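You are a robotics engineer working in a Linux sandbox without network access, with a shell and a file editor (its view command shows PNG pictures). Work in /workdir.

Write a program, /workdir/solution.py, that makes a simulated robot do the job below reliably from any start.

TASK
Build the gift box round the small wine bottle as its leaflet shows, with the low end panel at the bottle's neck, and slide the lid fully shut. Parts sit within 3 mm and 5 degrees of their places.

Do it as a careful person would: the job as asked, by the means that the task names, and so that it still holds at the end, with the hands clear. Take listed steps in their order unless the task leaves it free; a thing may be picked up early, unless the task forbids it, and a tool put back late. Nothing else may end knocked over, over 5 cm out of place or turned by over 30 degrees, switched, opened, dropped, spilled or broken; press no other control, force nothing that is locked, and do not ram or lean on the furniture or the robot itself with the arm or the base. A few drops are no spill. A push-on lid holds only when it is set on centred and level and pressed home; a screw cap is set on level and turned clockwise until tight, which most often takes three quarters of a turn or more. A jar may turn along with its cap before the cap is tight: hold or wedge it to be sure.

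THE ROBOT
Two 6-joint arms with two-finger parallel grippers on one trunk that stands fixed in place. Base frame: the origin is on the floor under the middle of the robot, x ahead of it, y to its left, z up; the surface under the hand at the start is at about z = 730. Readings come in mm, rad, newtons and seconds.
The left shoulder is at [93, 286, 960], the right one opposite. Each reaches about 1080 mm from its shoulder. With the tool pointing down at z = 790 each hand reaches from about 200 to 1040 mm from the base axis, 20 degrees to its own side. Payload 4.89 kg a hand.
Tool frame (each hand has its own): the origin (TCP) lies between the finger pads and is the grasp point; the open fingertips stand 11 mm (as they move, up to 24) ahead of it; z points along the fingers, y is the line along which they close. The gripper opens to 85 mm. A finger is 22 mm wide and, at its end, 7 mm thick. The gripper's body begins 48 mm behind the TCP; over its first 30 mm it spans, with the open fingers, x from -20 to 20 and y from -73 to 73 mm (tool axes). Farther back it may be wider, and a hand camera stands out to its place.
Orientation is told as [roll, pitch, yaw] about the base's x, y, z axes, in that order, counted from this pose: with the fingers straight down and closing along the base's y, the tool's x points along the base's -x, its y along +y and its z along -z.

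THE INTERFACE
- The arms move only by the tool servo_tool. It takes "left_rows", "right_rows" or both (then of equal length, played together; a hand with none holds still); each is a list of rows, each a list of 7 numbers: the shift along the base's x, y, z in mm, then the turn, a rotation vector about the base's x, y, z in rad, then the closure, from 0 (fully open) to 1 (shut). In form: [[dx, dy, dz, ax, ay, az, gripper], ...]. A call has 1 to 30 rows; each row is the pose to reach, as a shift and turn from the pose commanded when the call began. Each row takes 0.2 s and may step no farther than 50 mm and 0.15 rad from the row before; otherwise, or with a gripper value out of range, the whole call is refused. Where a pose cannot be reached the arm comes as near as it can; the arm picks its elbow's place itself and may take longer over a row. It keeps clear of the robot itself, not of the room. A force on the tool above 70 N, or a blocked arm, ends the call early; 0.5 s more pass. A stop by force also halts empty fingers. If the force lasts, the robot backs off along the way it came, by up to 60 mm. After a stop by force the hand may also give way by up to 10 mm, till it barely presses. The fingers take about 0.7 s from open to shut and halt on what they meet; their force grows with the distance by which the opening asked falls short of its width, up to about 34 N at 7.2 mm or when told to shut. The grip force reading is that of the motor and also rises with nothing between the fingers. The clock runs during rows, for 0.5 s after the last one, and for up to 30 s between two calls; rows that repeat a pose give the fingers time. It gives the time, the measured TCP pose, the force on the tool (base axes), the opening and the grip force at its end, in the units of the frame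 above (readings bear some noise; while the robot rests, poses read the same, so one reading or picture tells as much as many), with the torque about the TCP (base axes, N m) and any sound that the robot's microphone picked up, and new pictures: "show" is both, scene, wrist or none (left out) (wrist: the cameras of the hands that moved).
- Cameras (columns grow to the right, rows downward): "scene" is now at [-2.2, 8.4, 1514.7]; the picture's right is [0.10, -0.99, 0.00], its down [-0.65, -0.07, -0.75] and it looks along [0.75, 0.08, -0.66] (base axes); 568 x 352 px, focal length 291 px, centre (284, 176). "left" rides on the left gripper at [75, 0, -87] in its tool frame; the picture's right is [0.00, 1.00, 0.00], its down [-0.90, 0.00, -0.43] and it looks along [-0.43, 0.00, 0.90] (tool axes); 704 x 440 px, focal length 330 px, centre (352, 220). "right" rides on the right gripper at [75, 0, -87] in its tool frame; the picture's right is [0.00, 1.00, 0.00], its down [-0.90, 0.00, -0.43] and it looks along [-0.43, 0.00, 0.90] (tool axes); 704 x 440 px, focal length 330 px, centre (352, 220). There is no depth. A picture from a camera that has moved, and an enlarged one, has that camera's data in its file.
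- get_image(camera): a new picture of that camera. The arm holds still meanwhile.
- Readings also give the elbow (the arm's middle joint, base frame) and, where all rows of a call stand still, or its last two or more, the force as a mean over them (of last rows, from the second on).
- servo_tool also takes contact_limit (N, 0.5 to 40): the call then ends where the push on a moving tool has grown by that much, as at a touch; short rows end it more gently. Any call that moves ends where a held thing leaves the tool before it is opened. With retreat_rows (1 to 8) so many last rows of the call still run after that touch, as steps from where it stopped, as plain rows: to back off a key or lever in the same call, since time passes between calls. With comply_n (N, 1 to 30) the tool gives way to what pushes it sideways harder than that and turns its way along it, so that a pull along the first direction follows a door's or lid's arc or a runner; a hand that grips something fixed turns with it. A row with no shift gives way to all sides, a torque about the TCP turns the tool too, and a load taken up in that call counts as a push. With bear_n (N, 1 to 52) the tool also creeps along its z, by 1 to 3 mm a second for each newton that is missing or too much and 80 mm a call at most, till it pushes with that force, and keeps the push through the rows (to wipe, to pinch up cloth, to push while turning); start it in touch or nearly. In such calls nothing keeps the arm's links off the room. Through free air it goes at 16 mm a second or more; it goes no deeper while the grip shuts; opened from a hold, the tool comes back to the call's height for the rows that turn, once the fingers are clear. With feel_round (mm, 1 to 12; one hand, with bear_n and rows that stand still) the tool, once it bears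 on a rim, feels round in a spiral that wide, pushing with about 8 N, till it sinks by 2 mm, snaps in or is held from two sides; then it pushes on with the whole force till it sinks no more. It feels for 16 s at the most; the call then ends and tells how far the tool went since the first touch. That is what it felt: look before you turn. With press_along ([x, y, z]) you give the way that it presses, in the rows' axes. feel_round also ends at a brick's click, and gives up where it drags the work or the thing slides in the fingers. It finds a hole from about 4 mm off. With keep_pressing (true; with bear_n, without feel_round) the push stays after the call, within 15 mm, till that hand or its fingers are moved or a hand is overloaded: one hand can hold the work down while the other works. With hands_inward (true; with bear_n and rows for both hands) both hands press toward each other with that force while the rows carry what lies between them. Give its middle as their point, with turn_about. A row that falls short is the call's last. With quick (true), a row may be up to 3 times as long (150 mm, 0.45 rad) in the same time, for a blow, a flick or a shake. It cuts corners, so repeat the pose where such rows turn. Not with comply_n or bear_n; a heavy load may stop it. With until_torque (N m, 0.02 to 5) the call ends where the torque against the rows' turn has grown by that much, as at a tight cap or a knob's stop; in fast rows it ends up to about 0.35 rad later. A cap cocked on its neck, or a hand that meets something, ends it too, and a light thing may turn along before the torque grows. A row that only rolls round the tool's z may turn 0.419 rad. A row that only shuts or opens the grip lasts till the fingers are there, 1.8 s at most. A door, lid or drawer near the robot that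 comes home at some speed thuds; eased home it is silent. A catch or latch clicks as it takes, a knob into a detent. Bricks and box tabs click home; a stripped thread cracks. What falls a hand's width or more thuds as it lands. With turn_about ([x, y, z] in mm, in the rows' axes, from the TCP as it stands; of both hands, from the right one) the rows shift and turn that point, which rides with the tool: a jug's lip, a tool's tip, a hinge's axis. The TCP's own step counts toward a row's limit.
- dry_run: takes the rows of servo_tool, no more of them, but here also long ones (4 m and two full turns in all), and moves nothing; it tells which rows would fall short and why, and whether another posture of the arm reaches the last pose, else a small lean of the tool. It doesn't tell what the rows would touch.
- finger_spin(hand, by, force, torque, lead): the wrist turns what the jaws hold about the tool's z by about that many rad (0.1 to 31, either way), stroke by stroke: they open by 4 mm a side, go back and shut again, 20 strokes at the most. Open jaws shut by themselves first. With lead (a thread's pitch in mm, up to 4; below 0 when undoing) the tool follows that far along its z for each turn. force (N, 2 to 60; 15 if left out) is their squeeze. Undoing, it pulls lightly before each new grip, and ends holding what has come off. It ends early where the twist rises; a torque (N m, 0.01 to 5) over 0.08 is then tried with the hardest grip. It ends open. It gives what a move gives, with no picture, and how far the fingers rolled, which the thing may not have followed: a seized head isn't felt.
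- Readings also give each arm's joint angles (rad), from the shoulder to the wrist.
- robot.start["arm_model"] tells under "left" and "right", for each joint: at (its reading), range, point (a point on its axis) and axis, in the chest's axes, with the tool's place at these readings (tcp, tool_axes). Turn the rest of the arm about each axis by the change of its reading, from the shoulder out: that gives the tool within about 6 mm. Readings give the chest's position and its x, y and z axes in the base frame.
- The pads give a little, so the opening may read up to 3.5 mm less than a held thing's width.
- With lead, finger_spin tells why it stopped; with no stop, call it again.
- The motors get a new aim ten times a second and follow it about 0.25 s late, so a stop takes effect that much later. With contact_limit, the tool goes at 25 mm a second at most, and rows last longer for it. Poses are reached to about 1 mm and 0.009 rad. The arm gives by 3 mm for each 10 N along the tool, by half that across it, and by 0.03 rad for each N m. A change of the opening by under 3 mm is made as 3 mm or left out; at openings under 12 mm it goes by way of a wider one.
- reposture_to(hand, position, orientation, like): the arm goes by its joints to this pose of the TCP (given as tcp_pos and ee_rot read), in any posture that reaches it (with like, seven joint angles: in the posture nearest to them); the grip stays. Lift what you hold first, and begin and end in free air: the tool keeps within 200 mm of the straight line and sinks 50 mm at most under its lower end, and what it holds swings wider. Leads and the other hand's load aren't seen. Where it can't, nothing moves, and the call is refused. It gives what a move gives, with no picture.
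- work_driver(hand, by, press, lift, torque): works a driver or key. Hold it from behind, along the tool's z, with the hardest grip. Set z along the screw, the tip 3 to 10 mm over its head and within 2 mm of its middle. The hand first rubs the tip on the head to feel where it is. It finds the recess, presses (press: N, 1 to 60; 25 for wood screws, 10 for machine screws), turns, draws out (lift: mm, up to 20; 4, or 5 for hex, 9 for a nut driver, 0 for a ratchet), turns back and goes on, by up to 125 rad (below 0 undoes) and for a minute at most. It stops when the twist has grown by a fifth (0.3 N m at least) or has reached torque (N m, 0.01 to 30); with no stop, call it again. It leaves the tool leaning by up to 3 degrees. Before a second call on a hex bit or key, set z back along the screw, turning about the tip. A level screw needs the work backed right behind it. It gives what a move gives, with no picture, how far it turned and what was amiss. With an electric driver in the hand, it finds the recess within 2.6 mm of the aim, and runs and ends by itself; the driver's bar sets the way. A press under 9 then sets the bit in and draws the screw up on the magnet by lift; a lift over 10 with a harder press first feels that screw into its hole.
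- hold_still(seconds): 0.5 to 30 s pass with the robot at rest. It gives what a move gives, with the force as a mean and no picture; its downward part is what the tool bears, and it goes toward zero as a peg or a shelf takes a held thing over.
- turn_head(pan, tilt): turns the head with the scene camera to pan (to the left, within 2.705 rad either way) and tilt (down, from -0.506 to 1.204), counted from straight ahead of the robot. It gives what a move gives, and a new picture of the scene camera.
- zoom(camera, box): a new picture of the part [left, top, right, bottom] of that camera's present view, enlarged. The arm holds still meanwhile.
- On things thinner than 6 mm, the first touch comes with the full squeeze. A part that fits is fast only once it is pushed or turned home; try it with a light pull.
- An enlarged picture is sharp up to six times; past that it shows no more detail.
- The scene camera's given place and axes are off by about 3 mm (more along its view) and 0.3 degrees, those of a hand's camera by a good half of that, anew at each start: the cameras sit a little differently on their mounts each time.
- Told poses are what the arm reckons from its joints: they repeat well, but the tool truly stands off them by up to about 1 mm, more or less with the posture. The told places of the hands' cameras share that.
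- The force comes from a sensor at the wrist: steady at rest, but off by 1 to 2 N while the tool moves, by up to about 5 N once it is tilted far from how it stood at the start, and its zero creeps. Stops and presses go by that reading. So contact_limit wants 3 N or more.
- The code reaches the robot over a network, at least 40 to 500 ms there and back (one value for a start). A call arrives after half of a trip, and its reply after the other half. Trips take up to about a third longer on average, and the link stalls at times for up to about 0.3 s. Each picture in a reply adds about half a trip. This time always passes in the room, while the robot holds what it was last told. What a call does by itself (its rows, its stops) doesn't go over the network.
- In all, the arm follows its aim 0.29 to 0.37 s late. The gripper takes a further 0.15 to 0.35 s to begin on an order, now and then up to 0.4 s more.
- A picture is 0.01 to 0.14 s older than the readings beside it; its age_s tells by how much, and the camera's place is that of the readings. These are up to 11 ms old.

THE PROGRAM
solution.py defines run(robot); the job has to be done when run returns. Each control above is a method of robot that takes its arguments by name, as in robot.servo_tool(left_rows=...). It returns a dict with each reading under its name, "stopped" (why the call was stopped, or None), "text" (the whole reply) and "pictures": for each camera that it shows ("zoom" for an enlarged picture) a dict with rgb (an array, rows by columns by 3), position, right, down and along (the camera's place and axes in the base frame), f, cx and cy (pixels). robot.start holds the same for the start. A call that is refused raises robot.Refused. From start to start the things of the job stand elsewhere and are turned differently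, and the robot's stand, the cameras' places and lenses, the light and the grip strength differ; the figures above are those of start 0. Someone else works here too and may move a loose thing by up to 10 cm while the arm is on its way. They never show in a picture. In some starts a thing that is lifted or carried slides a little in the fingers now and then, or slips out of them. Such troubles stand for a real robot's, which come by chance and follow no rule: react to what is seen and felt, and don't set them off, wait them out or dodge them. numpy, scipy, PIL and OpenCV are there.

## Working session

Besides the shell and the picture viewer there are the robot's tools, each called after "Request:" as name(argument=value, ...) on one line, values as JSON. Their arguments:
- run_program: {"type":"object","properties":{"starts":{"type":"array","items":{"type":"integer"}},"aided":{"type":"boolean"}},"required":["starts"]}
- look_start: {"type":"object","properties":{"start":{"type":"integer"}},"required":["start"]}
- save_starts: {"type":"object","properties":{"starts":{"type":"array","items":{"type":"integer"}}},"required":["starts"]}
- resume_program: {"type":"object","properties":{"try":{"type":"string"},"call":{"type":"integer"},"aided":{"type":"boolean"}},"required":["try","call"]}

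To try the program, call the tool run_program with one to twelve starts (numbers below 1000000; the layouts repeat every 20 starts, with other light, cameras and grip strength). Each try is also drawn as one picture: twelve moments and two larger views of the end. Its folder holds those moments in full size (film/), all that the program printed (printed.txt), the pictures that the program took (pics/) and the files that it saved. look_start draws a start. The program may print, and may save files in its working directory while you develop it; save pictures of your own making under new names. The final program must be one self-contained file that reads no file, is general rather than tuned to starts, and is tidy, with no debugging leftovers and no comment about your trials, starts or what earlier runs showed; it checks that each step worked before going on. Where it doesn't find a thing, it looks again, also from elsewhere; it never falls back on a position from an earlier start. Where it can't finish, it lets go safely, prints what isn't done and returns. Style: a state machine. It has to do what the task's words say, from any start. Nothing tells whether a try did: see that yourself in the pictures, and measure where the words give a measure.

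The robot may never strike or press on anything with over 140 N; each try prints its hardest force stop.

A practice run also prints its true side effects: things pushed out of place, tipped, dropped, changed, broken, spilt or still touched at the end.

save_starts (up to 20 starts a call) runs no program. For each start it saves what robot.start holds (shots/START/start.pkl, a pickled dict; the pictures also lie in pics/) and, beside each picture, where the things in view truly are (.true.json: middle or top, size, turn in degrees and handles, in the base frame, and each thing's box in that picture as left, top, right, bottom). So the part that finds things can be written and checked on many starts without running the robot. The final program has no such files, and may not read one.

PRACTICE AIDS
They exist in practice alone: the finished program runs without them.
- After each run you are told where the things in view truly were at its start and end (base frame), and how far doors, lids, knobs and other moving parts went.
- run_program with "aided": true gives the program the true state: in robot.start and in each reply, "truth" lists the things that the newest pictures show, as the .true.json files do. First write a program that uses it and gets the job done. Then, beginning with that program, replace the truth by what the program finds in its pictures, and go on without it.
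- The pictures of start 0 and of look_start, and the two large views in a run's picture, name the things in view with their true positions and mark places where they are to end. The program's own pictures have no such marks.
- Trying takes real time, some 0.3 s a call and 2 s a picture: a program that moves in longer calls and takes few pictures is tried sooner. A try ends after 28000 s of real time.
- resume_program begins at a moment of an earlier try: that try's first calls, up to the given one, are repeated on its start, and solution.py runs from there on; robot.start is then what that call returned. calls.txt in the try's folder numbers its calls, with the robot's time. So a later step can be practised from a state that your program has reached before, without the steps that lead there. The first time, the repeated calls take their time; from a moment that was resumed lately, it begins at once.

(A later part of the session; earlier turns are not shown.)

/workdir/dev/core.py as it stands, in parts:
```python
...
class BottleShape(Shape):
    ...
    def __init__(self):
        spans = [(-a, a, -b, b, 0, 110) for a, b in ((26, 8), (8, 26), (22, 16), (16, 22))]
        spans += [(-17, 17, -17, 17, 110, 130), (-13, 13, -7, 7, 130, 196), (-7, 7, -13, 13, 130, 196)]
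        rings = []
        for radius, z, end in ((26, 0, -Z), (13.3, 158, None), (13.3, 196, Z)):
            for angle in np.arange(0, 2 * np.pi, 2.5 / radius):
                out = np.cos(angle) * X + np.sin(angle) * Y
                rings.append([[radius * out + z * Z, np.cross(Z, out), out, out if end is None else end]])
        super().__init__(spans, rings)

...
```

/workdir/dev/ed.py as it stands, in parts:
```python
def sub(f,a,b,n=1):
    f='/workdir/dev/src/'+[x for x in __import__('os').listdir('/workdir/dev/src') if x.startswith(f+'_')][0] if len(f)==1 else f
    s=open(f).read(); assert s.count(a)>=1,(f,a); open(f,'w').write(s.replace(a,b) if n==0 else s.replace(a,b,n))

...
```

```bash
cd /workdir/dev; for f in logged.py brief.py lg.sh ov.py replay.py cpl.py dbg.py ed.py build.sh; do echo "#### $f"; cat $f; done; cat ../solution.py; ls ../runs | tail -30; df -h /workdir
```

```text
#### logged.py
"""dev only: logs states and measurements, saves overlays and checkpoints"""
import sys,pickle,time,os,copy; sys.path.insert(0,'/workdir/dev')
import core
from dbg import *
np.set_printoptions(precision=1,suppress=True,linewidth=200)
LOG=[];N=[0];JOB=[None]
def log(*a):
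    with open('log.txt','a') as f: print(*a,file=f)
class Tap:
    def __init__(s,r): s.r=r;s.start=r.start;s.Refused=r.Refused;s.n=0;s.t=0;s.truth=None
    def __getattr__(s,k):
        f=getattr(s.r,k)
        def g(**kw):
            out=f(**kw);s.n+=1;s.t=out.get('t',s.t)
            if out.get('truth'): s.truth=out['truth']
            if out.get('stopped') or 'heard' in out['text'] or 'out of reach' in out['text']:
                log('   !',s.n,str(out.get('stopped'))[:120],[l[:80] for l in out['text'].split('\n') if 'heard' in l or 'reach' in l])
            if k=='hold_still': log('     w',*[(out[a+'_ft_force'][2],out.get(a+'_mean force',[0,0,'-'])[2]) for a in ('left','right')])
            if 'contact_limit' in kw:
                a='left' if 'left_rows' in kw else 'right';log('     f',np.array(out[a+'_tcp_pos']),np.array(out[a+'_ft_force']),np.array(out[a+'_wrist_torque'])*100)
            return out
        return g
def keep(tag,views,bodies,bench):
    N[0]+=1
    ims=[]
    for v in views:
        c=around(v,bodies[:1],25);sc=min(3,max(1,420/max(c[2]-c[0],c[3]-c[1],1)))
        ims.append(overlay(v,bodies,bench.bodies,sc,c,1.5))
    try: sheet(ims,f'm{N[0]:03d}_{tag}.jpg',sum(i.shape[1]+4 for i in ims))
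    except Exception as e: log('sheet',e)
def dump(tag,views,args,bench):
    vs=[]
    for v in views:
        w=copy.copy(v);w.image=cv2.imencode('.png',np.clip(v.image+.5,0,255).astype(np.uint8))[1];vs.append(w)
    B=[(b.kind.name if hasattr(b,'kind') else None,b.pose,getattr(b,'step',None)) for b in bench.bodies]
    pickle.dump((vs,B,args),open(f'm{N[0]+1:03d}_{tag}.pkl','wb'))
def wrap(name,pick):
    f=getattr(Bench,name)
    def g(self,views,*a,**k):
        if getattr(self,'quiet',0): return f(self,views,*a,**k)
        body=pick(self,*a);before=body.pose;mid=body.middle
        if name=='measure_seated' and JOB[0].plan and body is not JOB[0].plan.part:
            r=f(self,views,*a,**k);d=body.middle-mid;t=turn_between(before,body.pose)
            if np.linalg.norm(d)>1.3 or np.linalg.norm(t)>1.6 or r<.6:
                dump('old',views,(self.bodies.index(body),None),self);keep('old',views,[body],self);log('  ',N[0],'old',body.step,'d',d,t,round(r,2))
            return r
        dump(name[8:],views,(self.bodies.index(body) if body in self.bodies else None,a[0].pose if name=='measure_held' else None),self) if name!='measure_box' else None
        t=time.time();r=f(self,views,*a,**k)
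        sup=[round(float(self.support([v],body)),2) for v in views]
        if name!='measure_box': keep(name[8:],views,[body]+[b for b in self.box if b is not body],self)
        log('  ',N[0],name[8:],'d',body.middle-mid,turn_between(before,body.pose),'sup',sup,round(r,2) if np.isscalar(r) else vec(r)*[1,1,1,10,10,10] if r is not None else '','at',body.middle,f'{time.time()-t:.1f}s')
        return r
    setattr(Bench,name,g)
for n,p in (('measure_kit',lambda s,*a:s.floor),('measure_head',lambda s,*a:s.floor),('measure_box',lambda s:s.floor),('measure_loose',lambda s,p,*a:p),('measure_seated',lambda s,p:p),('measure_freely',lambda s,p,*a:p),('measure_held',lambda s,a:a.load)): wrap(n,p)
_loc=Bench.locate
def locate(self,views,lost,*a):
    kind=lost.kind;dump('locate',views,(kind.name,lost.pose),self)
    self.quiet=1;t=time.time();res=_loc(self,views,lost,*a);r=res[::-1];self.quiet=0
    if r[0]: keep('locate',views,[r[0]],self)
    else: N[0]+=1
    log('  ',N[0],'locate',len(views),kind.name,r[0] and f'{r[0].middle} {r[0].pose[:3,2]} {heading(r[0].pose[:3,0]):.0f}',round(r[1],2),f'{time.time()-t:.1f}s');return res
Bench.locate=locate
_fo=Arm.follow
def follow(self,poses,**o):
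    before=self.aim;r=_fo(self,poses,**o)
    if not r: log('      e',self.name[0],int(apart(before,self.aim)[0]),'slow' if o else 'fast',np.round(self.pose[:3,3]-self.aim[:3,3],2).tolist(),np.round(turn_between(self.aim,self.pose),2).tolist())
    return r
Arm.follow=follow
_si=Arm.sight
def sight(self,p):
    _si(self,p);log('      b',self.name[0],np.round(self.bias,2).tolist(),int(heading(self.pose[:3,0])),np.round(self.pose[:3,3]-getattr(self,'aim',self.pose)[:3,3],2).tolist(),np.round(turn_between(getattr(self,'aim',self.pose),self.pose),2).tolist())
Arm.sight=sight
STATES='survey calibrate choose search approach grip lift offer take_over carry align insert release inspect recover finish review find_grooves give_up lay_nose'.split()
KINDS={k.name:k for k,_ in STEPS}
def save(job,n):
    b,c=job.bench,job.cameras;o=copy.copy(c.whole['scene']);o.image=None
    pickle.dump(dict(board=b.board.pose,floor=b.floor.pose,parts=[(p.kind.name,p.pose,p.step) for p in b.parts],missing=[(p.kind.name,p.pose) for p in b.missing],doubted=[b.parts.index(p) for p in b.doubted],
        mounts=c.mounts,gains=c.gains,overview=o,arms=[(a.bias,a.asked,a.aim) for a in job.arms]),open(f'cp{n}.pkl','wb'))
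def restore(robot,path):
    d=pickle.load(open(path,'rb'))
    run=os.path.dirname(path);st=pickle.load(open(run+'/start.pkl','rb'));now=robot.start
    tap=Tap(robot);tap.start=st;job=Job(tap);tap.start={**st,**{k:v for k,v in now.items() if k!='pictures'}}
    b=job.bench=Bench(d['board']);b.floor.pose=d['floor'];b.parts=[];job.planner=Planner(b,job.arms)
    for n,p,s in d['parts']: q=Part(KINDS[n],p);q.step=s;b.parts.append(q)
    b.missing=[Part(KINDS[n],x) for n,x in d['missing']];b.doubted=[b.parts[i] for i in d.get('doubted',[])];c=job.cameras
    c.mounts,c.gains,c.whole['scene']=d['mounts'],d['gains'],d['overview']
    for a,(bias,asked,*aim) in zip(job.arms,d['arms']): a.bias=bias;a.sightings=10;a.asked=asked;a.read(tap.start);a.aim=aim[0] if aim else a.pose
    job.survey=job.choose;job.calibrated=True;tap.n=int(path.split('/cp')[1][:-4])
    pickle.dump(st,open('start.pkl','wb'))
    return tap,job
RNG=[None]
def force_drop(job,tap,far=None):
    arm=job.plan.arm;rng=RNG[0]
    goal=job.bench.seat(job.step,job.plan.part.kind.entries[0]+HOVER_GAP)@inverse(arm.hold)
    rows=job.planner.way(arm,goal) or [];far=far if far is not None else rng.choice([0,30,60,90,130,180,400])
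    fine=[r for a,b in zip([arm.pose]+rows,rows) for r in between(a,b,15.)]
    way=[r for r in fine[:int(far/15)]]
    if way: arm.follow(way)
    log('   FORCED DROP',job.plan.part.kind.name,far,job.plan.part.middle)
    arm.set_opening(arm.opening+12);arm.asked=0.0
    job.move(arm,[arm.aim]*5)
    raise Setback('forced drop did not fall')
def run(robot,stop=None,cp=None,drops=None,seed=0):
    if cp: tap,job=restore(robot,cp)
    else:
        tap=Tap(robot);job=Job(tap);pickle.dump(dict(robot.start),open('start.pkl','wb'))
    t0=time.time();JOB[0]=job;RNG[0]=np.random.default_rng(seed+int(np.sum(tap.start['pictures']['scene']['rgb'])))
    def w(n):
        f=getattr(job,n)
        def g():
            if stop and stop(job,n): return None
            log(f'{n} step {job.step} call {tap.n} t {tap.t:.0f} real {time.time()-t0:.0f}')
            if n=='choose': save(job,tap.n)
            if n in('choose','insert','find_grooves','finish') and tap.truth:
                log('   T',*[f"{t['name'].split()[-1]}{t['centre']}y{t['yaw']}t{t['tilt']}" for t in tap.truth if 'wine bottle' in t['name'] or 'floor' in t['name']])
            try:
                if n=='carry' and drops and drops(job): force_drop(job,tap)
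                r=f()
            except Setback as e: log('  SETBACK',e);raise
            if n=='choose' and r and r.__name__=='approach' and job.plan.grasp:
                p=job.plan;log('   plan',p.part.kind.name,p.arm.name,'cost',round(p.cost,1),p.grasp.pose[:3,3],p.grasp.pose[:3,2],'w',p.grasp.width,p.opening,p.direct)
            if n=='insert': log('   short',round(job.short,1))
            if n=='grip': log('   opening',job.plan.arm.opening)
            if n=='inspect': pass
            return r
        g.__name__=n;setattr(job,n,g)
    for n in STATES:
        if hasattr(job,n): w(n)
    job.run();print('setbacks',job.setbacks,'real',round(time.time()-t0))
#### brief.py
import sys,re,glob,numpy as np
for a in sys.argv[1:]:
  for d in sorted(glob.glob('/workdir/runs/'+a+'*')):
    print('==',d.split('/')[-1]);st='';pk=[]
    for l in open(d+'/log.txt'):
        l=l.rstrip()
        if not l.startswith(' '):
            if pk: print(' ',st,pk) if len(pk)>3 else 0;pk=[]
            st=' '.join(l.split()[:5:2]);
            if l.startswith('review'): print(' ',st)
            continue
        m=re.match(r'\s+(\d+) (\w+) d \[(.*?)\] \[(.*?)\] sup (\[.*?\]) (\S*)',l)
        if l.startswith('     w '):
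            v=eval('['+l[7:].replace(') (','),(')+']');pk.append(v[arm=='right'][0])
        if '   plan' in l: arm='right' if ' right ' in l else 'left'
        if m:
            k=m.group(2);dd=np.array(m.group(3).split(),float);r=np.array(m.group(4).split(),float)
            if k in('kit','head'): continue
            if np.linalg.norm(dd)>(1.7 if k=='seated' else 3.5) or np.linalg.norm(r)>2.5 or float(m.group(6))<.65: print(' ',st,re.sub(r'\s+',' ',l).split(' at ')[0][:125])
        elif 'SETBACK' in l or ' old ' in l: print(' ',st,re.sub(r'\s+',' ',l)[:95])
        elif l.startswith('   !') and 'changed by as much' not in l: print(' ',st,re.sub(r'\s+',' ',l)[22:70])
        elif 'locate 2' in l and (not st.startswith('search 0') or float(l.split()[-2])<.65):
            print(' ',st,re.sub(r'\s+',' ',l)[:120])
        elif 'plan' in l and (float(l.split('cost')[1].split()[0])>6 or 'False' in l): print(' ',st,re.sub(r'\s+',' ',l))
    print('  end',st)
#### lg.sh
#!/bin/bash
# lg.sh run step
awk -v s=$2 '/^[a-z]/{on=($3==s && $1!="choose")} on' /workdir/runs/$1/log.txt | sed -e 's/(\(left\|right\) hand): the force.*//' -e 's/ real .*//' -e 's/ [0-9.]*s$//' -e 's/  */ /g' | grep -v "^ [be] [lr] " | cut -c1-130
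#### ov.py
import sys
from replay import *
def show(files,size=420,pad=14,measure=True):
    ims=[]
    for f in files:
        f=glob.glob('/workdir/runs/%s/m%03d_*.pkl'%(f.split('/')[0],int(f.split('/')[1])))[0]
        views,b,args=load(f);part=b.bodies[args[0]]
        if not measure: pass
        elif 'held' in f: b.measure_held(views,FakeArm(args[1],part))
        elif 'seated' in f: b.measure_seated(views,part)
        elif 'offered' in f: b.measure_offered(views,part)
        else: b.measure_loose(views,part)
        print(f[-26:],part.middle,[round(b.support([v],part),2) for v in views])
        for v in views:
            c=around(v,[part],pad);sc=min(6,size/max(c[2]-c[0],c[3]-c[1],1))
            ims.append(overlay(v,[part]+[x for x in b.box if x is not part],b.bodies,sc,c,1.8))
    sheet(ims,'/tmp/a.png',1500)
if __name__=='__main__': show(sys.argv[1:])
#### replay.py
from dbg import *
import pickle,glob
np.set_printoptions(precision=1,suppress=True,linewidth=200)
KINDS={k.name:k for k,_ in STEPS}
import os,functools,core
@functools.lru_cache(2)
def thumbs(d):
    fs=sorted(glob.glob(d+'/pics/*.png'));return fs,[cv2.resize(cv2.imread(f,0),(32,20),interpolation=cv2.INTER_AREA).astype(float) for f in fs]
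def reblur(path,w):
    old=cv2.imdecode(w.image,1).astype(np.float32)
    fs,T=thumbs(os.path.dirname(path));t=cv2.resize(cv2.cvtColor(old,cv2.COLOR_RGB2GRAY),(32,20),interpolation=cv2.INTER_AREA)
    e=[np.std(x/x.mean()-t/t.mean()) for x in T];raw=cv2.imread(fs[np.argmin(e)])[:,:,::-1].astype(np.float32)
    g=np.median(old/np.maximum(cv2.GaussianBlur(raw,(0,0),.8),1),(0,1))
    return View(dict(rgb=raw,f=1,cx=0,cy=0),None,g,None).image
def load(path):
    vs,B,args=pickle.load(open(path,'rb'))
    views=[]
    for w in vs:
        v=View.__new__(View);v.__dict__.update({k:x for k,x in w.__dict__.items() if k in('pose','size','focal','centre','robot_solids')});v.image=reblur(path,w);views.append(v)
    bench=Bench(B[0][1]);bench.floor.pose=B[2][1];bench.parts=[];bench.missing=[]
    for n,p,s in B[3:]:
        q=Part(KINDS[n],p);q.step=s;bench.parts.append(q)
    return views,bench,args
class FakeArm:
    def __init__(s,pose,part): s.pose=pose;s.load=part;s.hold=inverse(pose)@part.pose
    def carry(s,p): s.hold=inverse(s.pose)@p.pose
def facepts(body,eye,m=2.0):
    P=[]
    for b in body.solids:
        for k in range(3):
            for s in (-1,1):
                n=s*b[k];c=b[3]+n*b[4,k]
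                if unit(eye-c)@n<0.2: continue
                i,j=[a for a in range(3) if a!=k]
                if min(b[4,i],b[4,j])<m: continue
                for u in np.linspace(-1,1,5):
                    for v in np.linspace(-1,1,5):
                        P.append((c+u*(b[4,i]-m)*b[i]+v*(b[4,j]-m)*b[j],abs(n[2])>.7))
    return P
#### cpl.py
from replay import *
import logged,time
class R:
    Refused=Exception
    def __init__(s,run): s.start=pickle.load(open(run+'/start.pkl','rb'))
def job_at(cp):
    cwd=os.getcwd();os.chdir('/tmp')
    tap,job=logged.restore(R(os.path.dirname(cp)),cp);os.chdir(cwd)
    for a in job.arms: a.believe(job.parking(a))
    return job
#### dbg.py
import cv2,numpy as np
from core import *
def overlay(view,bodies,scenery,scale=2,crop=None,gain=1.0):
    im=np.clip(view.image*gain,0,255).astype(np.uint8)[:,:,::-1]
    im=cv2.resize(im,None,fx=scale,fy=scale,interpolation=cv2.INTER_CUBIC)
    for t in traces_of([view],bodies,scenery) if bodies else []:
        t.match(2);m=t.misses()
        for p,s,e in zip(t.pixels,t.strength,m):
            c=(0,255,0) if s>0 and abs(e)<1.3 else (0,0,255)
            q=((p+0.5)*scale-0.5).round().astype(int)
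            cv2.circle(im,tuple(map(int,q)),1 if scale>=1.5 else 0,c,-1)
    if crop is not None:
        x0,y0,x1,y1=(np.array(crop)*scale).astype(int);im=im[max(y0,0):y1,max(x0,0):x1]
    return im
def around(view,bodies,pad=15):
    px=view.project(np.concatenate([b.corners for b in bodies]))
    return [*np.clip(px.min(0)-pad,0,view.size),*np.clip(px.max(0)+pad,0,view.size)]
def sheet(ims,name,width=1500):
    rows=[];row=[];w=0
    for im in ims:
        if im.size==0: continue
        if im.shape[1]>width: im=cv2.resize(im,None,fx=width/im.shape[1],fy=width/im.shape[1],interpolation=cv2.INTER_AREA)[:,:width]
        if w+im.shape[1]>width: rows.append(row);row=[];w=0
        row.append(im);w+=im.shape[1]+4
    rows.append(row)
    H=sum(max(i.shape[0] for i in r)+4 for r in rows)
    M=np.zeros((H,width,3),np.uint8);y=0
    for r in rows:
        x=0
        for i in r: M[y:y+i.shape[0],x:x+i.shape[1]]=i;x+=i.shape[1]+4
        y+=max(i.shape[0] for i in r)+4
    cv2.imwrite(name,M)
def vec(pose): return np.r_[pose[:3,3],Rotation.from_matrix(pose[:3,:3]).as_rotvec(degrees=True)]
def layouts():
    import re
    L={};s=None
    for line in open('/workdir/tab.txt'):
        if line.startswith('---'): s=int(line.split()[1]);L[s]={};continue
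        m=re.match(r'\s+([a-z ]+?)\s+\[(.*?)\] \[(.*?)\] (\S+) (\S+)',line)
        if m: L[s][m.group(1)]=(np.array(eval(m.group(2))),float(m.group(4)),float(m.group(5)))
    for s in L: L[s]['K']=L[s]['small sliding lid'][0]+[20,286,-13]
    return L
class FakeRobot:
    def __init__(s,n):
        import pickle
        s.start=pickle.load(open(f'/workdir/shots/{n}/start.pkl','rb'))
#### ed.py
def sub(f,a,b,n=1):
    f='/workdir/dev/src/'+[x for x in __import__('os').listdir('/workdir/dev/src') if x.startswith(f+'_')][0] if len(f)==1 else f
    s=open(f).read(); assert s.count(a)>=1,(f,a); open(f,'w').write(s.replace(a,b) if n==0 else s.replace(a,b,n))

def cut(f,start,end,new):
    import glob
    p=glob.glob('/workdir/dev/src/%s_*.py'%f)[0];a=open(p).read();i=a.index(start);j=a.index(end,i) if end else len(a)
    open(p,'w').write(a[:i]+new+a[j:])
#### build.sh
#!/bin/bash
cat /workdir/dev/src/[a-z]_*.py > /workdir/dev/core.py
import sys; sys.path.insert(0,'/workdir/dev')
import logged
def run(robot):
    logged.run(robot,lambda job,n:sum(job.setbacks)>8)
025_start20
025_start24
025_start28
025_start29
026_start20
026_start24
026_start28
026_start29
027_start20
027_start24
027_start28
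027_start32
027_start35
027_start38
028_start40
028_start41
028_start42
028_start43
028_start44
028_start45
028_start46
028_start47
028_start49
028_start51
028_start54
028_start56
029_start24
029_start47
029_start51
029_start54
Filesystem      Size  Used Avail Use% Mounted on
/dev/vda        252G  5.6G   76G   7% /
```

```bash
cd /workdir; ls runs/029_start24 | head -30; ls runs/029_start24/film; python3 dev/brief.py 029_start24; python3 dev/brief.py 029_start54 | head -60
```

```text
calls.txt
cp101.pkl
cp159.pkl
cp219.pkl
cp24.pkl
cp279.pkl
cp31.pkl
cp334.pkl
cp39.pkl
cp392.pkl
cp450.pkl
cp506.pkl
cp56.pkl
cp561.pkl
cp76.pkl
cp93.pkl
film
film.png
log.txt
m001_kit.jpg
m001_kit.pkl
m002_kit.jpg
m002_kit.pkl
m003_kit.jpg
m003_kit.pkl
m004_head.jpg
m004_head.pkl
m005_locate.jpg
m005_locate.pkl
m006_locate.jpg
00_0s.png
01_40s.png
02_113s.png
03_169s.png
04_293s.png
05_420s.png
06_665s.png
07_930s.png
08_1150s.png
09_1364s.png
10_1690s.png
11_1966s.png
== 029_start24
  sheet iterable is  9 locate 2 bottle [ 860.1 -361.8 840.4] [-0. 0. 1.] -3 0.72 1.6s
  align 2 83  22 held d [ 0.4 -0.1 -4.3] [0.4 0.5 0.5] sup [0.97, 0.83, 0.89] 0.9
  carry 3 99 9 (right hand): the held thing left the tool; th
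  carry 3 99  SETBACK the corner post has slipped out of the fingers
  sheet iterable is  31 locate 2 corner post [ 696.7 -181.8 829.9] [0. 0. 1.] -47 0.28 5.0s
  sheet iterable is  33 locate 2 corner post [ 962.2 -326.1 771.7] [ 0. -0. 1.] -62 0.31 3.8s
  sheet iterable is  35 locate 2 corner post [964. 100.3 739. ] [ 0. 1. -0.] -0 0.42 3.9s
  sheet iterable is  37 locate 2 corner post [ 964.7 -190.8 771.8] [-0. -0. 1.] -80 0.38 3.7s
  sheet iterable is  40 locate 2 corner post [ 837. -577.5 739. ] [-1. 0. 0.] 90 0.17 8.2s
  sheet iterable is  42 locate 2 corner post [963.6 85.1 739. ] [ 0. -1. 0.] -177 0.36 5.1s
  sheet iterable is  44 locate 2 corner post [ 969.2 -577.7 738.9] [1. 0. 0.] -74 0.26 8.1s
  sheet iterable is  47 locate 2 corner post [968.6 244. 739. ] [ 0.2 1. -0. ] -124 0.46 6.5s
  sheet iterable is  50 locate 2 corner post [853.1 395.7 776. ] [-0. 1. 0.] 1 0.42 3.5s
  sheet iterable is  SETBACK the corner post is not to be found
  sheet iterable is  55 locate 2 corner post [ 961.6 -192.3 771.8] [0. 0. 1.] 164 0.24 2.9s
  sheet iterable is  58 locate 2 corner post [721.3 109.5 797.7] [-0. -0. 1.] -17 0.37 3.7s
  sheet iterable is  60 locate 2 corner post [ 962.2 -353.5 771.8] [-0. 0. -1.] -27 0.29 2.8s
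  sheet iterable is  62 locate 2 corner post [963.9 101. 739. ] [ 0. 1. -0.] -0 0.43 3.4s
  sheet iterable is  64 locate 2 corner post [ 964.1 -191. 771.8] [ 0. -0. 1.] -80 0.39 3.1s
  sheet iterable is  67 locate 2 corner post [ 721. -579.5 728.7] [ 1. -0. -0.1] -110 0.25 7.6s
  sheet iterable is  69 locate 2 corner post [963.8 85.4 739. ] [ 0. -1. 0.] -168 0.39 4.5s
  sheet iterable is  71 locate 2 corner post [ 982.9 -578.5 739. ] [-1. -0. -0.] 113 0.25 7.5s
  sheet iterable is  74 locate 2 corner post [844.2 324.9 776. ] [-0. -1. -0.] -1 0.33 5.8s
  sheet iterable is  77 locate 2 corner post [854. 350.8 776. ] [ 0. -1. -0.] 154 0.27 3.7s
  sheet iterable is  SETBACK the corner post is not to be found
  sheet iterable is  82 locate 2 corner post [ 695.3 -180.2 829.9] [0. 0. 1.] 145 0.0 3.4s
  sheet iterable is  85 locate 2 corner post [ 696.7 -182.6 829.9] [-0. 0. 1.] -43 0.23 4.5s
  sheet iterable is  87 locate 2 corner post [ 687.5 -201.7 783.8] [-0. -0.1 1. ] -108 0.22 3.6s
  sheet iterable is  89 locate 2 corner post [968.5 107.6 739. ] [ 0.1 1. -0. ] -9 0.34 3.4s
  sheet iterable is  91 locate 2 corner post [ 961.2 -191.6 771.8] [-0. -0. 1.] -83 0.31 3.0s
  sheet iterable is  94 locate 2 corner post [ 810.3 -577.8 739.1] [ 1. 0. -0.] -94 0.19 7.9s
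  sheet iterable is  96 locate 2 corner post [953.4 89.3 739. ] [-0.1 -1. 0. ] -6 0.36 4.8s
  sheet iterable is  98 locate 2 corner post [ 985.7 -579.7 722.9] [-1. -0. 0.] 89 0.3 7.7s
  sheet iterable is  101 locate 2 corner post [838.1 145.8 797.7] [ 0. 0. -1.] -99 0.35 4.9s
  sheet iterable is  104 locate 2 corner post [843.5 345.7 776. ] [0.1 1. 0. ] 105 0.23 3.6s
  sheet iterable is  SETBACK the corner post is not to be found
  sheet iterable is  111 locate 2 corner post [ 697.4 -183.2 829.9] [0. 0. 1.] -43 0.03 3.0s
  sheet iterable is  113 locate 2 corner post [ 970.2 -351.6 771.7] [-0. -0. 1.] -49 0.28 2.9s
  sheet iterable is  115 locate 2 corner post [963.1 102.9 739. ] [ 0. 1. -0.] 6 0.41 3.6s
  sheet iterable is  117 locate 2 corner post [ 959. -192.1 777.2] [-0. -0. 1.] -176 0.32 2.7s
  sheet iterable is  120 locate 2 corner post [ 738. -417.9 749.6] [-1. -0. 0.] 90 0.19 6.4s
  sheet iterable is  122 locate 2 corner post [957. 94.6 752.7] [ 0. -1. -0.] 84 0.29 4.4s
  sheet iterable is  124 locate 2 corner post [ 985.6 -579.6 724. ] [-1. -0. -0.] 90 0.26 7.9s
  sheet iterable is  127 locate 2 corner post [837.6 142.8 797.7] [ 0. 0. -1.] -98 0.49 5.3s
  sheet iterable is  SETBACK the corner post is not to be found
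  sheet iterable is  134 locate 2 corner post [ 831. -101.7 797.5] [0. 0. 1.] 71 0.26 3.8s
  sheet iterable is  137 locate 2 corner post [ 696.1 -181. 829.9] [0. 0. 1.] -44 0.26 4.7s
  sheet iterable is  140 locate 2 corner post [964. 102.3 739. ] [ 0. 1. -0.] -0 0.43 4.4s
  sheet iterable is  142 locate 2 corner post [ 961.9 -191.7 775.9] [-0. -0. 1.] -82 0.36 3.7s
  sheet iterable is  145 locate 2 corner post [ 836.9 -577.5 739. ] [-1. 0. 0.] 90 0.17 8.2s
  sheet iterable is  147 locate 2 corner post [963.8 86.4 739. ] [ 0. -1. 0.] -164 0.38 4.5s
  sheet iterable is  149 locate 2 corner post [ 981.9 -577.7 739.1] [-1. -0. -0.] 107 0.34 9.4s
  sheet iterable is  152 locate 2 corner post [838.1 145.5 797.7] [-0. 0. -1.] -98 0.35 5.4s
  sheet iterable is  155 locate 2 corner post [853.8 345.7 776. ] [ 0. -1. -0.] 145 0.25 4.3s
  sheet iterable is  SETBACK the corner post is not to be found
  sheet iterable is  160 locate 2 corner post [ 963.7 -190.3 771.8] [0. 0. 1.] 89 0.2 3.4s
  sheet iterable is  163 locate 2 corner post [721.3 110.2 797.7] [-0. -0. 1.] -16 0.38 4.5s
  sheet iterable is  166 locate 2 corner post [963.9 100.5 739. ] [ 0. 1. -0.] -0 0.45 4.4s
  sheet iterable is  168 locate 2 corner post [ 961.5 -191.3 771.9] [-0. -0. 1.] -173 0.39 3.7s
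  sheet iterable is  171 locate 2 corner post [ 721.6 -579.7 727.9] [ 1. -0. -0.1] -113 0.21 9.9s
  sheet iterable is  173 locate 2 corner post [958.5 95.2 739. ] [-0.2 -1. 0. ] -14 0.38 6.8s
  sheet iterable is  175 locate 2 corner post [ 982.3 -578. 739. ] [-1. -0. -0.] 103 0.3 10.5s
  sheet iterable is  178 locate 2 corner post [844. 372.1 776. ] [-0. 1. 0.] -180 0.34 6.2s
  sheet iterable is  181 locate 2 corner post [850.5 360.4 776. ] [-0.2 1. 0. ] -176 0.33 4.0s
  sheet iterable is  SETBACK the corner post is not to be found
  sheet iterable is  188 locate 2 corner post [ 695.8 -180.9 829.9] [0. 0. 1.] -47 0.0 3.4s
  sheet iterable is  191 locate 2 corner post [953. 132.8 736.2] [ 0.1 -1. -0.1] 41 0.48 4.3s
  sheet iterable is  193 locate 2 corner post [ 961.2 -191.5 771.9] [-0. -0. 1.] -177 0.32 3.3s
  sheet iterable is  196 locate 2 corner post [ 719.8 -579.6 727.9] [ 1. -0. -0.1] -116 0.21 7.9s
  sheet iterable is  198 locate 2 corner post [821.8 -63.4 798.3] [-0. -0. 1.] 8 0.32 6.1s
  sheet iterable is  200 locate 2 corner post [ 985.9 -579.5 722.6] [-1. 0. 0.] 80 0.36 9.3s
  sheet iterable is  203 locate 2 corner post [968. 245.3 739. ] [-0.2 -1. 0. ] -60 0.48 6.3s
  sheet iterable is  206 locate 2 corner post [853.9 381.9 776. ] [-0. 1. 0.] 1 0.19 3.8s
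  sheet iterable is  SETBACK the corner post is not to be found
  sheet iterable is  211 locate 2 corner post [ 695.4 -180.3 829.9] [0. 0. 1.] 144 0.0 3.7s
  sheet iterable is  214 locate 2 corner post [722.5 115.7 797.7] [ 0. -0. 1.] 60 0.31 4.6s
  sheet iterable is  216 locate 2 corner post [ 969.7 -351.9 771.8] [-0. 0. 1.] -56 0.34 3.2s
  sheet iterable is  218 locate 2 corner post [963.7 100.2 739. ] [ 0. 1. -0.] -0 0.45 3.5s
  sheet iterable is  220 locate 2 corner post [ 962.6 -191.4 771.8] [-0. -0. 1.] -80 0.42 3.2s
  sheet iterable is  223 locate 2 corner post [ 718.7 -579.2 730.5] [ 1. -0. -0.] 90 0.2 9.1s
  sheet iterable is  225 locate 2 corner post [963.4 85.7 739. ] [ 0. -1. 0.] -171 0.36 5.3s
  sheet iterable is  227 locate 2 corner post [ 986.1 -579.5 722.8] [-1. 0. 0.] 88 0.31 8.9s
  sheet iterable is  229 locate 2 corner post [721. 142.7 797.8] [-0. -0. 1.] -74 0.14 4.1s
  sheet iterable is  231 locate 2 corner post [838.3 142.5 797.7] [-0. 0. -1.] -92 0.52 5.3s
  choose 3 561  SETBACK no grasp suits the corner post
  end choose 3 561
== 029_start54
  sheet iterable is  9 locate 2 bottle [ 879.6 -420. 839.7] [-0. -0. 1.] 5 0.73 1.9s
  choose 5 147  plan bottle right cost 7.2 [ 0. 6. 84.] [ 0. -0.7 -0.7] w 52.0 72.0 True
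  align 6 155  34 held d [ 1.1 -2.3 5.4] [-1.4 -0.8 1.1] sup [0.88, 0.43, 0.58] 0.59
  align 6 155  35 held d [-0. 0.2 6. ] [-4.5 0.1 0. ] sup [0.88, 0.71, 0.5] 0.6
  align 6 155  36 held d [ 1.2 -0.1 -5.1] [ 3.8 -0.7 0.7] sup [1.0, 0.5, 0.64] 0.67
  align 6 155  37 held d [-0.5 0.4 -3.8] [ 2.7 0. -0.2] sup [0.71, 0.56, 0.57] 0.59
  align 6 155  SETBACK the bottle does not line up with the box
  inspect 6 179  39 seated d [-0.8 1.7 1.1] [ 0.3 -0. 0.1] sup [0.4, 0.98, 0.67] 0.7
  inspect 7 213  45 old 6 d [0. 1.4 0.3] [-0.7 -0. -0.5] 0.75
  inspect 8 245  51 old 6 d [-0.2 1.8 -0.2] [-0.9 -0. -0.3] 0.73
  inspect 9 277  57 old 6 d [-0. 2.7 0.5] [-0.1 0. -0.1] 0.74
  review 10 280
  review 10 280  58 seated d [ 0.2 2.2 -1. ] [-1.2 -0. -0.3] sup [0.87, 0.71] 0.81
  review 10 280  SETBACK the bottle does not sit in its place
  choose 10 285  SETBACK no grasp suits the bottle
  sheet iterable is  63 locate 2 bottle [782.9 -78.2 786.5] [ 0. -1. 0.] 0 0.64 2.2s
  choose 6 293  SETBACK no grasp suits the bottle
  sheet iterable is  68 locate 2 bottle [783.6 -77.1 786.6] [-0. -1. 0.] -1 0.56 2.2s
  choose 6 301  SETBACK no grasp suits the bottle
  sheet iterable is  73 locate 2 bottle [783.2 -77.2 786.7] [-0. -1. 0.] -1 0.72 2.0s
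  choose 6 309  SETBACK no grasp suits the bottle
  sheet iterable is  78 locate 2 bottle [782.6 -78.4 786.7] [ 0. -1. 0.] 1 0.74 2.0s
  choose 6 317  SETBACK no grasp suits the bottle
  sheet iterable is  83 locate 2 bottle [782.6 -78.3 786.6] [ 0. -1. 0.] 1 0.69 1.9s
  choose 6 325  SETBACK no grasp suits the bottle
  sheet iterable is  88 locate 2 bottle [782.7 -78.5 786.6] [ 0. -1. 0.] 1 0.73 2.0s
  choose 6 333  SETBACK no grasp suits the bottle
  end choose 6 333
```

View /workdir/start0/pics/000_scene.png

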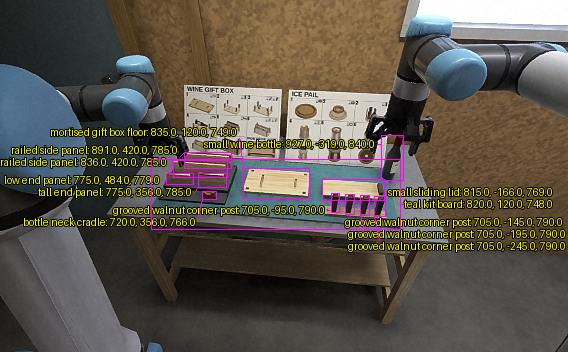

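```bash
cd /workdir; sed -i "s/except Exception as e: log('sheet',e)/except Exception as e: pass/" dev/logged.py; sed -i "s/elif 'locate 2' in l and (not st.startswith('search 0') or float(l.split()\[-2\])<.65):/elif re.search('locate [234]',l) and float(l.split()[-2])>.45 and (not st.startswith('search 0') or float(l.split()[-2])<.65):/" dev/brief.py; for d in runs/*; do [ -f $d/log.txt ] && awk -v d=${d#runs/} '/^[a-z]/ && $2=="step"{st=$1" "$3" t"$7} /slipped out/{print d, st, $3,$4}' $d/log.txt; done; echo; for d in runs/02[5-9]*; do echo -n "${d#runs/}:$(grep -E '^[a-z_]+ step' $d/log.txt | tail -1 | awk '{print $3}') "; done
```

```text
019_start13 carry 3 t147 corner post
021_start23 carry 4 t385 foot cradle
027_start38 carry 8 t541 side panel
028_start40 carry 5 t294 neck cradle
028_start42 lift 1 t131 corner post
028_start45 lift 3 t184 corner post
028_start46 carry 3 t191 corner post
029_start24 carry 3 t211 corner post

025_start20:0 025_start24:0 025_start28:0 025_start29:0 026_start20:2 026_start24:0 026_start28:2 026_start29:12 027_start20:12 027_start24:8 027_start28:12 027_start32:12 027_start35:12 027_start38:8 028_start40:11 028_start41:12 028_start42:2 028_start43:12 028_start44:12 028_start45:3 028_start46:3 028_start47:12 028_start49:12 028_start51:12 028_start54:9 028_start56:12 029_start24:3 029_start47:4 029_start51:12 029_start54:6 
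```

```bash
cd /workdir; grep -c "has been moved\|not where it was" runs/*/log.txt | grep -v ":0"; bash dev/lg.sh 029_start54 6 | head -40; cd dev; python3 ov.py 029_start54/34 029_start54/35
```

```text
runs/017_start5/log.txt:1
runs/019_start13/log.txt:1
runs/021_start29/log.txt:10
runs/026_start24/log.txt:1
approach step 6 call 147 t 288
 33 loose d [-1.5 -2.3 0.1] [-0.2 0.4 -0.1] sup [0.8, 0.0] 0.8 at [ 878.1 -422.3 839.8]
grip step 6 call 151 t 299
 f [ 879.4 -416.9 825.7] [ 0.1 -0.9 -0.1] [ 8. -4. 0.]
 opening 51.5
lift step 6 call 153 t 306
 f [ 879.7 -417.2 855.7] [ 0. -1.1 -4.5] [ 2. -5. 0.]
carry step 6 call 154 t 308
align step 6 call 155 t 314
 33 box d [-0.5 -0.4 -0.4] [-0. 0. -0.1] sup [0.72, 0.9, 0.94] 0.9 at [783.3 -80.5 748.7]
 34 held d [ 1.1 -2.3 5.4] [-1.4 -0.8 1.1] sup [0.88, 0.43, 0.58] 0.59 at [785.2 -82.7 825.2]
 f [783.4 -65. 820.4] [ 0.4 -0.1 -2.8] [-8. 10. 5.]
 34 box d [0.2 0. 0. ] [-0. -0. 0.] sup [0.8, 0.88, 0.91] 0.88 at [783.4 -80.5 748.7]
 35 held d [-0. 0.2 6. ] [-4.5 0.1 0. ] sup [0.88, 0.71, 0.5] 0.6 at [783.3 -80.9 825.8]
 f [783.4 -64.6 815.8] [-0.2 -0.5 -2.4] [-9. 4. -2.]
 35 box d [-0.1 -0.1 -0.1] [0. 0. 0.] sup [0.69, 0.9, 0.87] 0.88 at [783.3 -80.6 748.6]
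 36 held d [ 1.2 -0.1 -5.1] [ 3.8 -0.7 0.7] sup [1.0, 0.5, 0.64] 0.67 at [784.4 -81. 814.5]
 f [782.5 -63.8 819.6] [ 0.3 -0.4 -2.3] [-10. 8. 3.]
 36 box d [0.2 0.2 0.1] [ 0. -0. 0.] sup [0.68, 0.89, 0.87] 0.87 at [783.5 -80.4 748.8]
 37 held d [-0.5 0.4 -3.8] [ 2.7 0. -0.2] sup [0.71, 0.56, 0.57] 0.59 at [783.2 -80. 816. ]
 f [783.1 -64.6 822.9] [ 0.2 -0.7 -2.8] [-1. 8. 1.]
 SETBACK the bottle does not line up with the box
recover step 6 call 171 t 326
 f [783.1 -64.6 822.8] [-0.2 -0.6 -2.5] [-6. 5. -3.]
align step 6 call 172 t 327
 37 box d [-0.2 -0.1 -0.1] [ 0. -0. 0.] sup [0.81, 0.89, 0.92] 0.89 at [783.3 -80.6 748.7]
 38 held d [ 0.1 0.2 -0. ] [-0. -0.1 0.1] sup [0.71, 0.64, 0.64] 0.65 at [783.4 -80.8 820.1]
 f [783.1 -64.6 822.8] [-0.1 -0.5 -2.6] [-5. 5. -2.]
insert step 6 call 176 t 330
 T bottle[783.0, -77.0, 821.0]y-1.0t89 floor[785.0, -80.0, 749.0]y-90.0t0
 f [783.6 -64.8 791.4] [0.5 1.3 0.3] [-16. 3. 5.]
 short 0.7
release step 6 call 177 t 335
inspect step 6 call 179 t 339
 38 box d [ 0.4 -0.1 -0.1] [0. 0. 0.1] sup [0.84, 0.96, 0.96] 0.88 at [783.6 -80.7 748.6]
 39 seated d [-0.8 1.7 1.1] [ 0.3 -0. 0.1] sup [0.4, 0.98, 0.67] 0.7 at [782.9 -79. 788.8]
recover step 6 call 285 t 507
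search step 6 call 285 t 507
 59 locate 1 bottle [782.2 -79.4 787.1] [ 0. -1. 0.] 2 0.73
recover step 6 call 293 t 544
/029_start54/m034_held.pkl [785.3 -82.7 825. ] [np.float64(0.83), np.float64(0.43), np.float64(0.56)]
/029_start54/m035_held.pkl [783.2 -80.9 825.4] [np.float64(0.88), np.float64(0.77), np.float64(0.5)]
```

View /tmp/a.png

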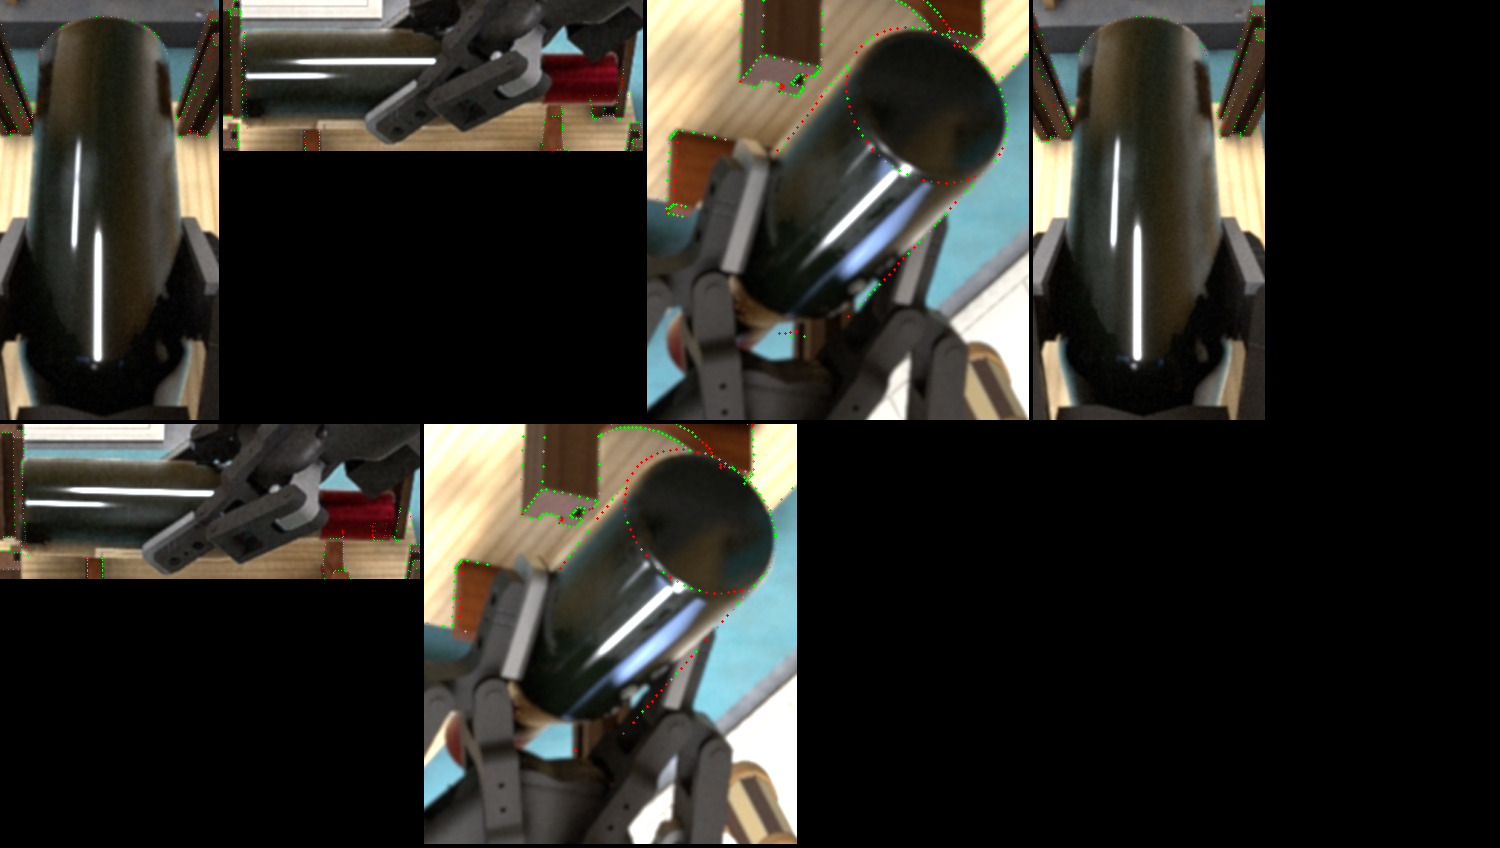

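```bash
cd /workdir/dev; python3 - <<'E'
from ed import *
sub('b','''        spans = [(-a, a, -b, b, 0, 110) for a, b in ((26, 8), (8, 26), (22, 16), (16, 22))]
        spans += [(-17, 17, -17, 17, 110, 130), (-13, 13, -7, 7, 130, 196), (-7, 7, -13, 13, 130, 196)]
''','''        spans = [(-a, a, -b, b, 0, 107) for a, b in ((26, 3), (3, 26), (23, 12), (12, 23), (18.5, 18.5))]
        spans += [(-13, 13, -13, 13, 107, 126)] + [(-a, a, -b, b, 126, 196) for a, b in ((12, 5), (5, 12), (9, 9))]
''')
E
bash build.sh; python3 ov.py 029_start54/34 029_start54/35 029_start54/36 029_start54/38
```

```text
/029_start54/m034_held.pkl [784.4 -80.3 820.6] [np.float64(0.67), np.float64(0.73), np.float64(0.33)]
/029_start54/m035_held.pkl [782.1 -80.9 817.4] [np.float64(0.95), np.float64(0.68), np.float64(0.66)]
/029_start54/m036_held.pkl [782.3 -80.3 810.8] [np.float64(0.94), np.float64(0.8), np.float64(0.62)]
/029_start54/m038_held.pkl [782.5 -80.7 819.9] [np.float64(0.74), np.float64(0.67), np.float64(0.71)]
```

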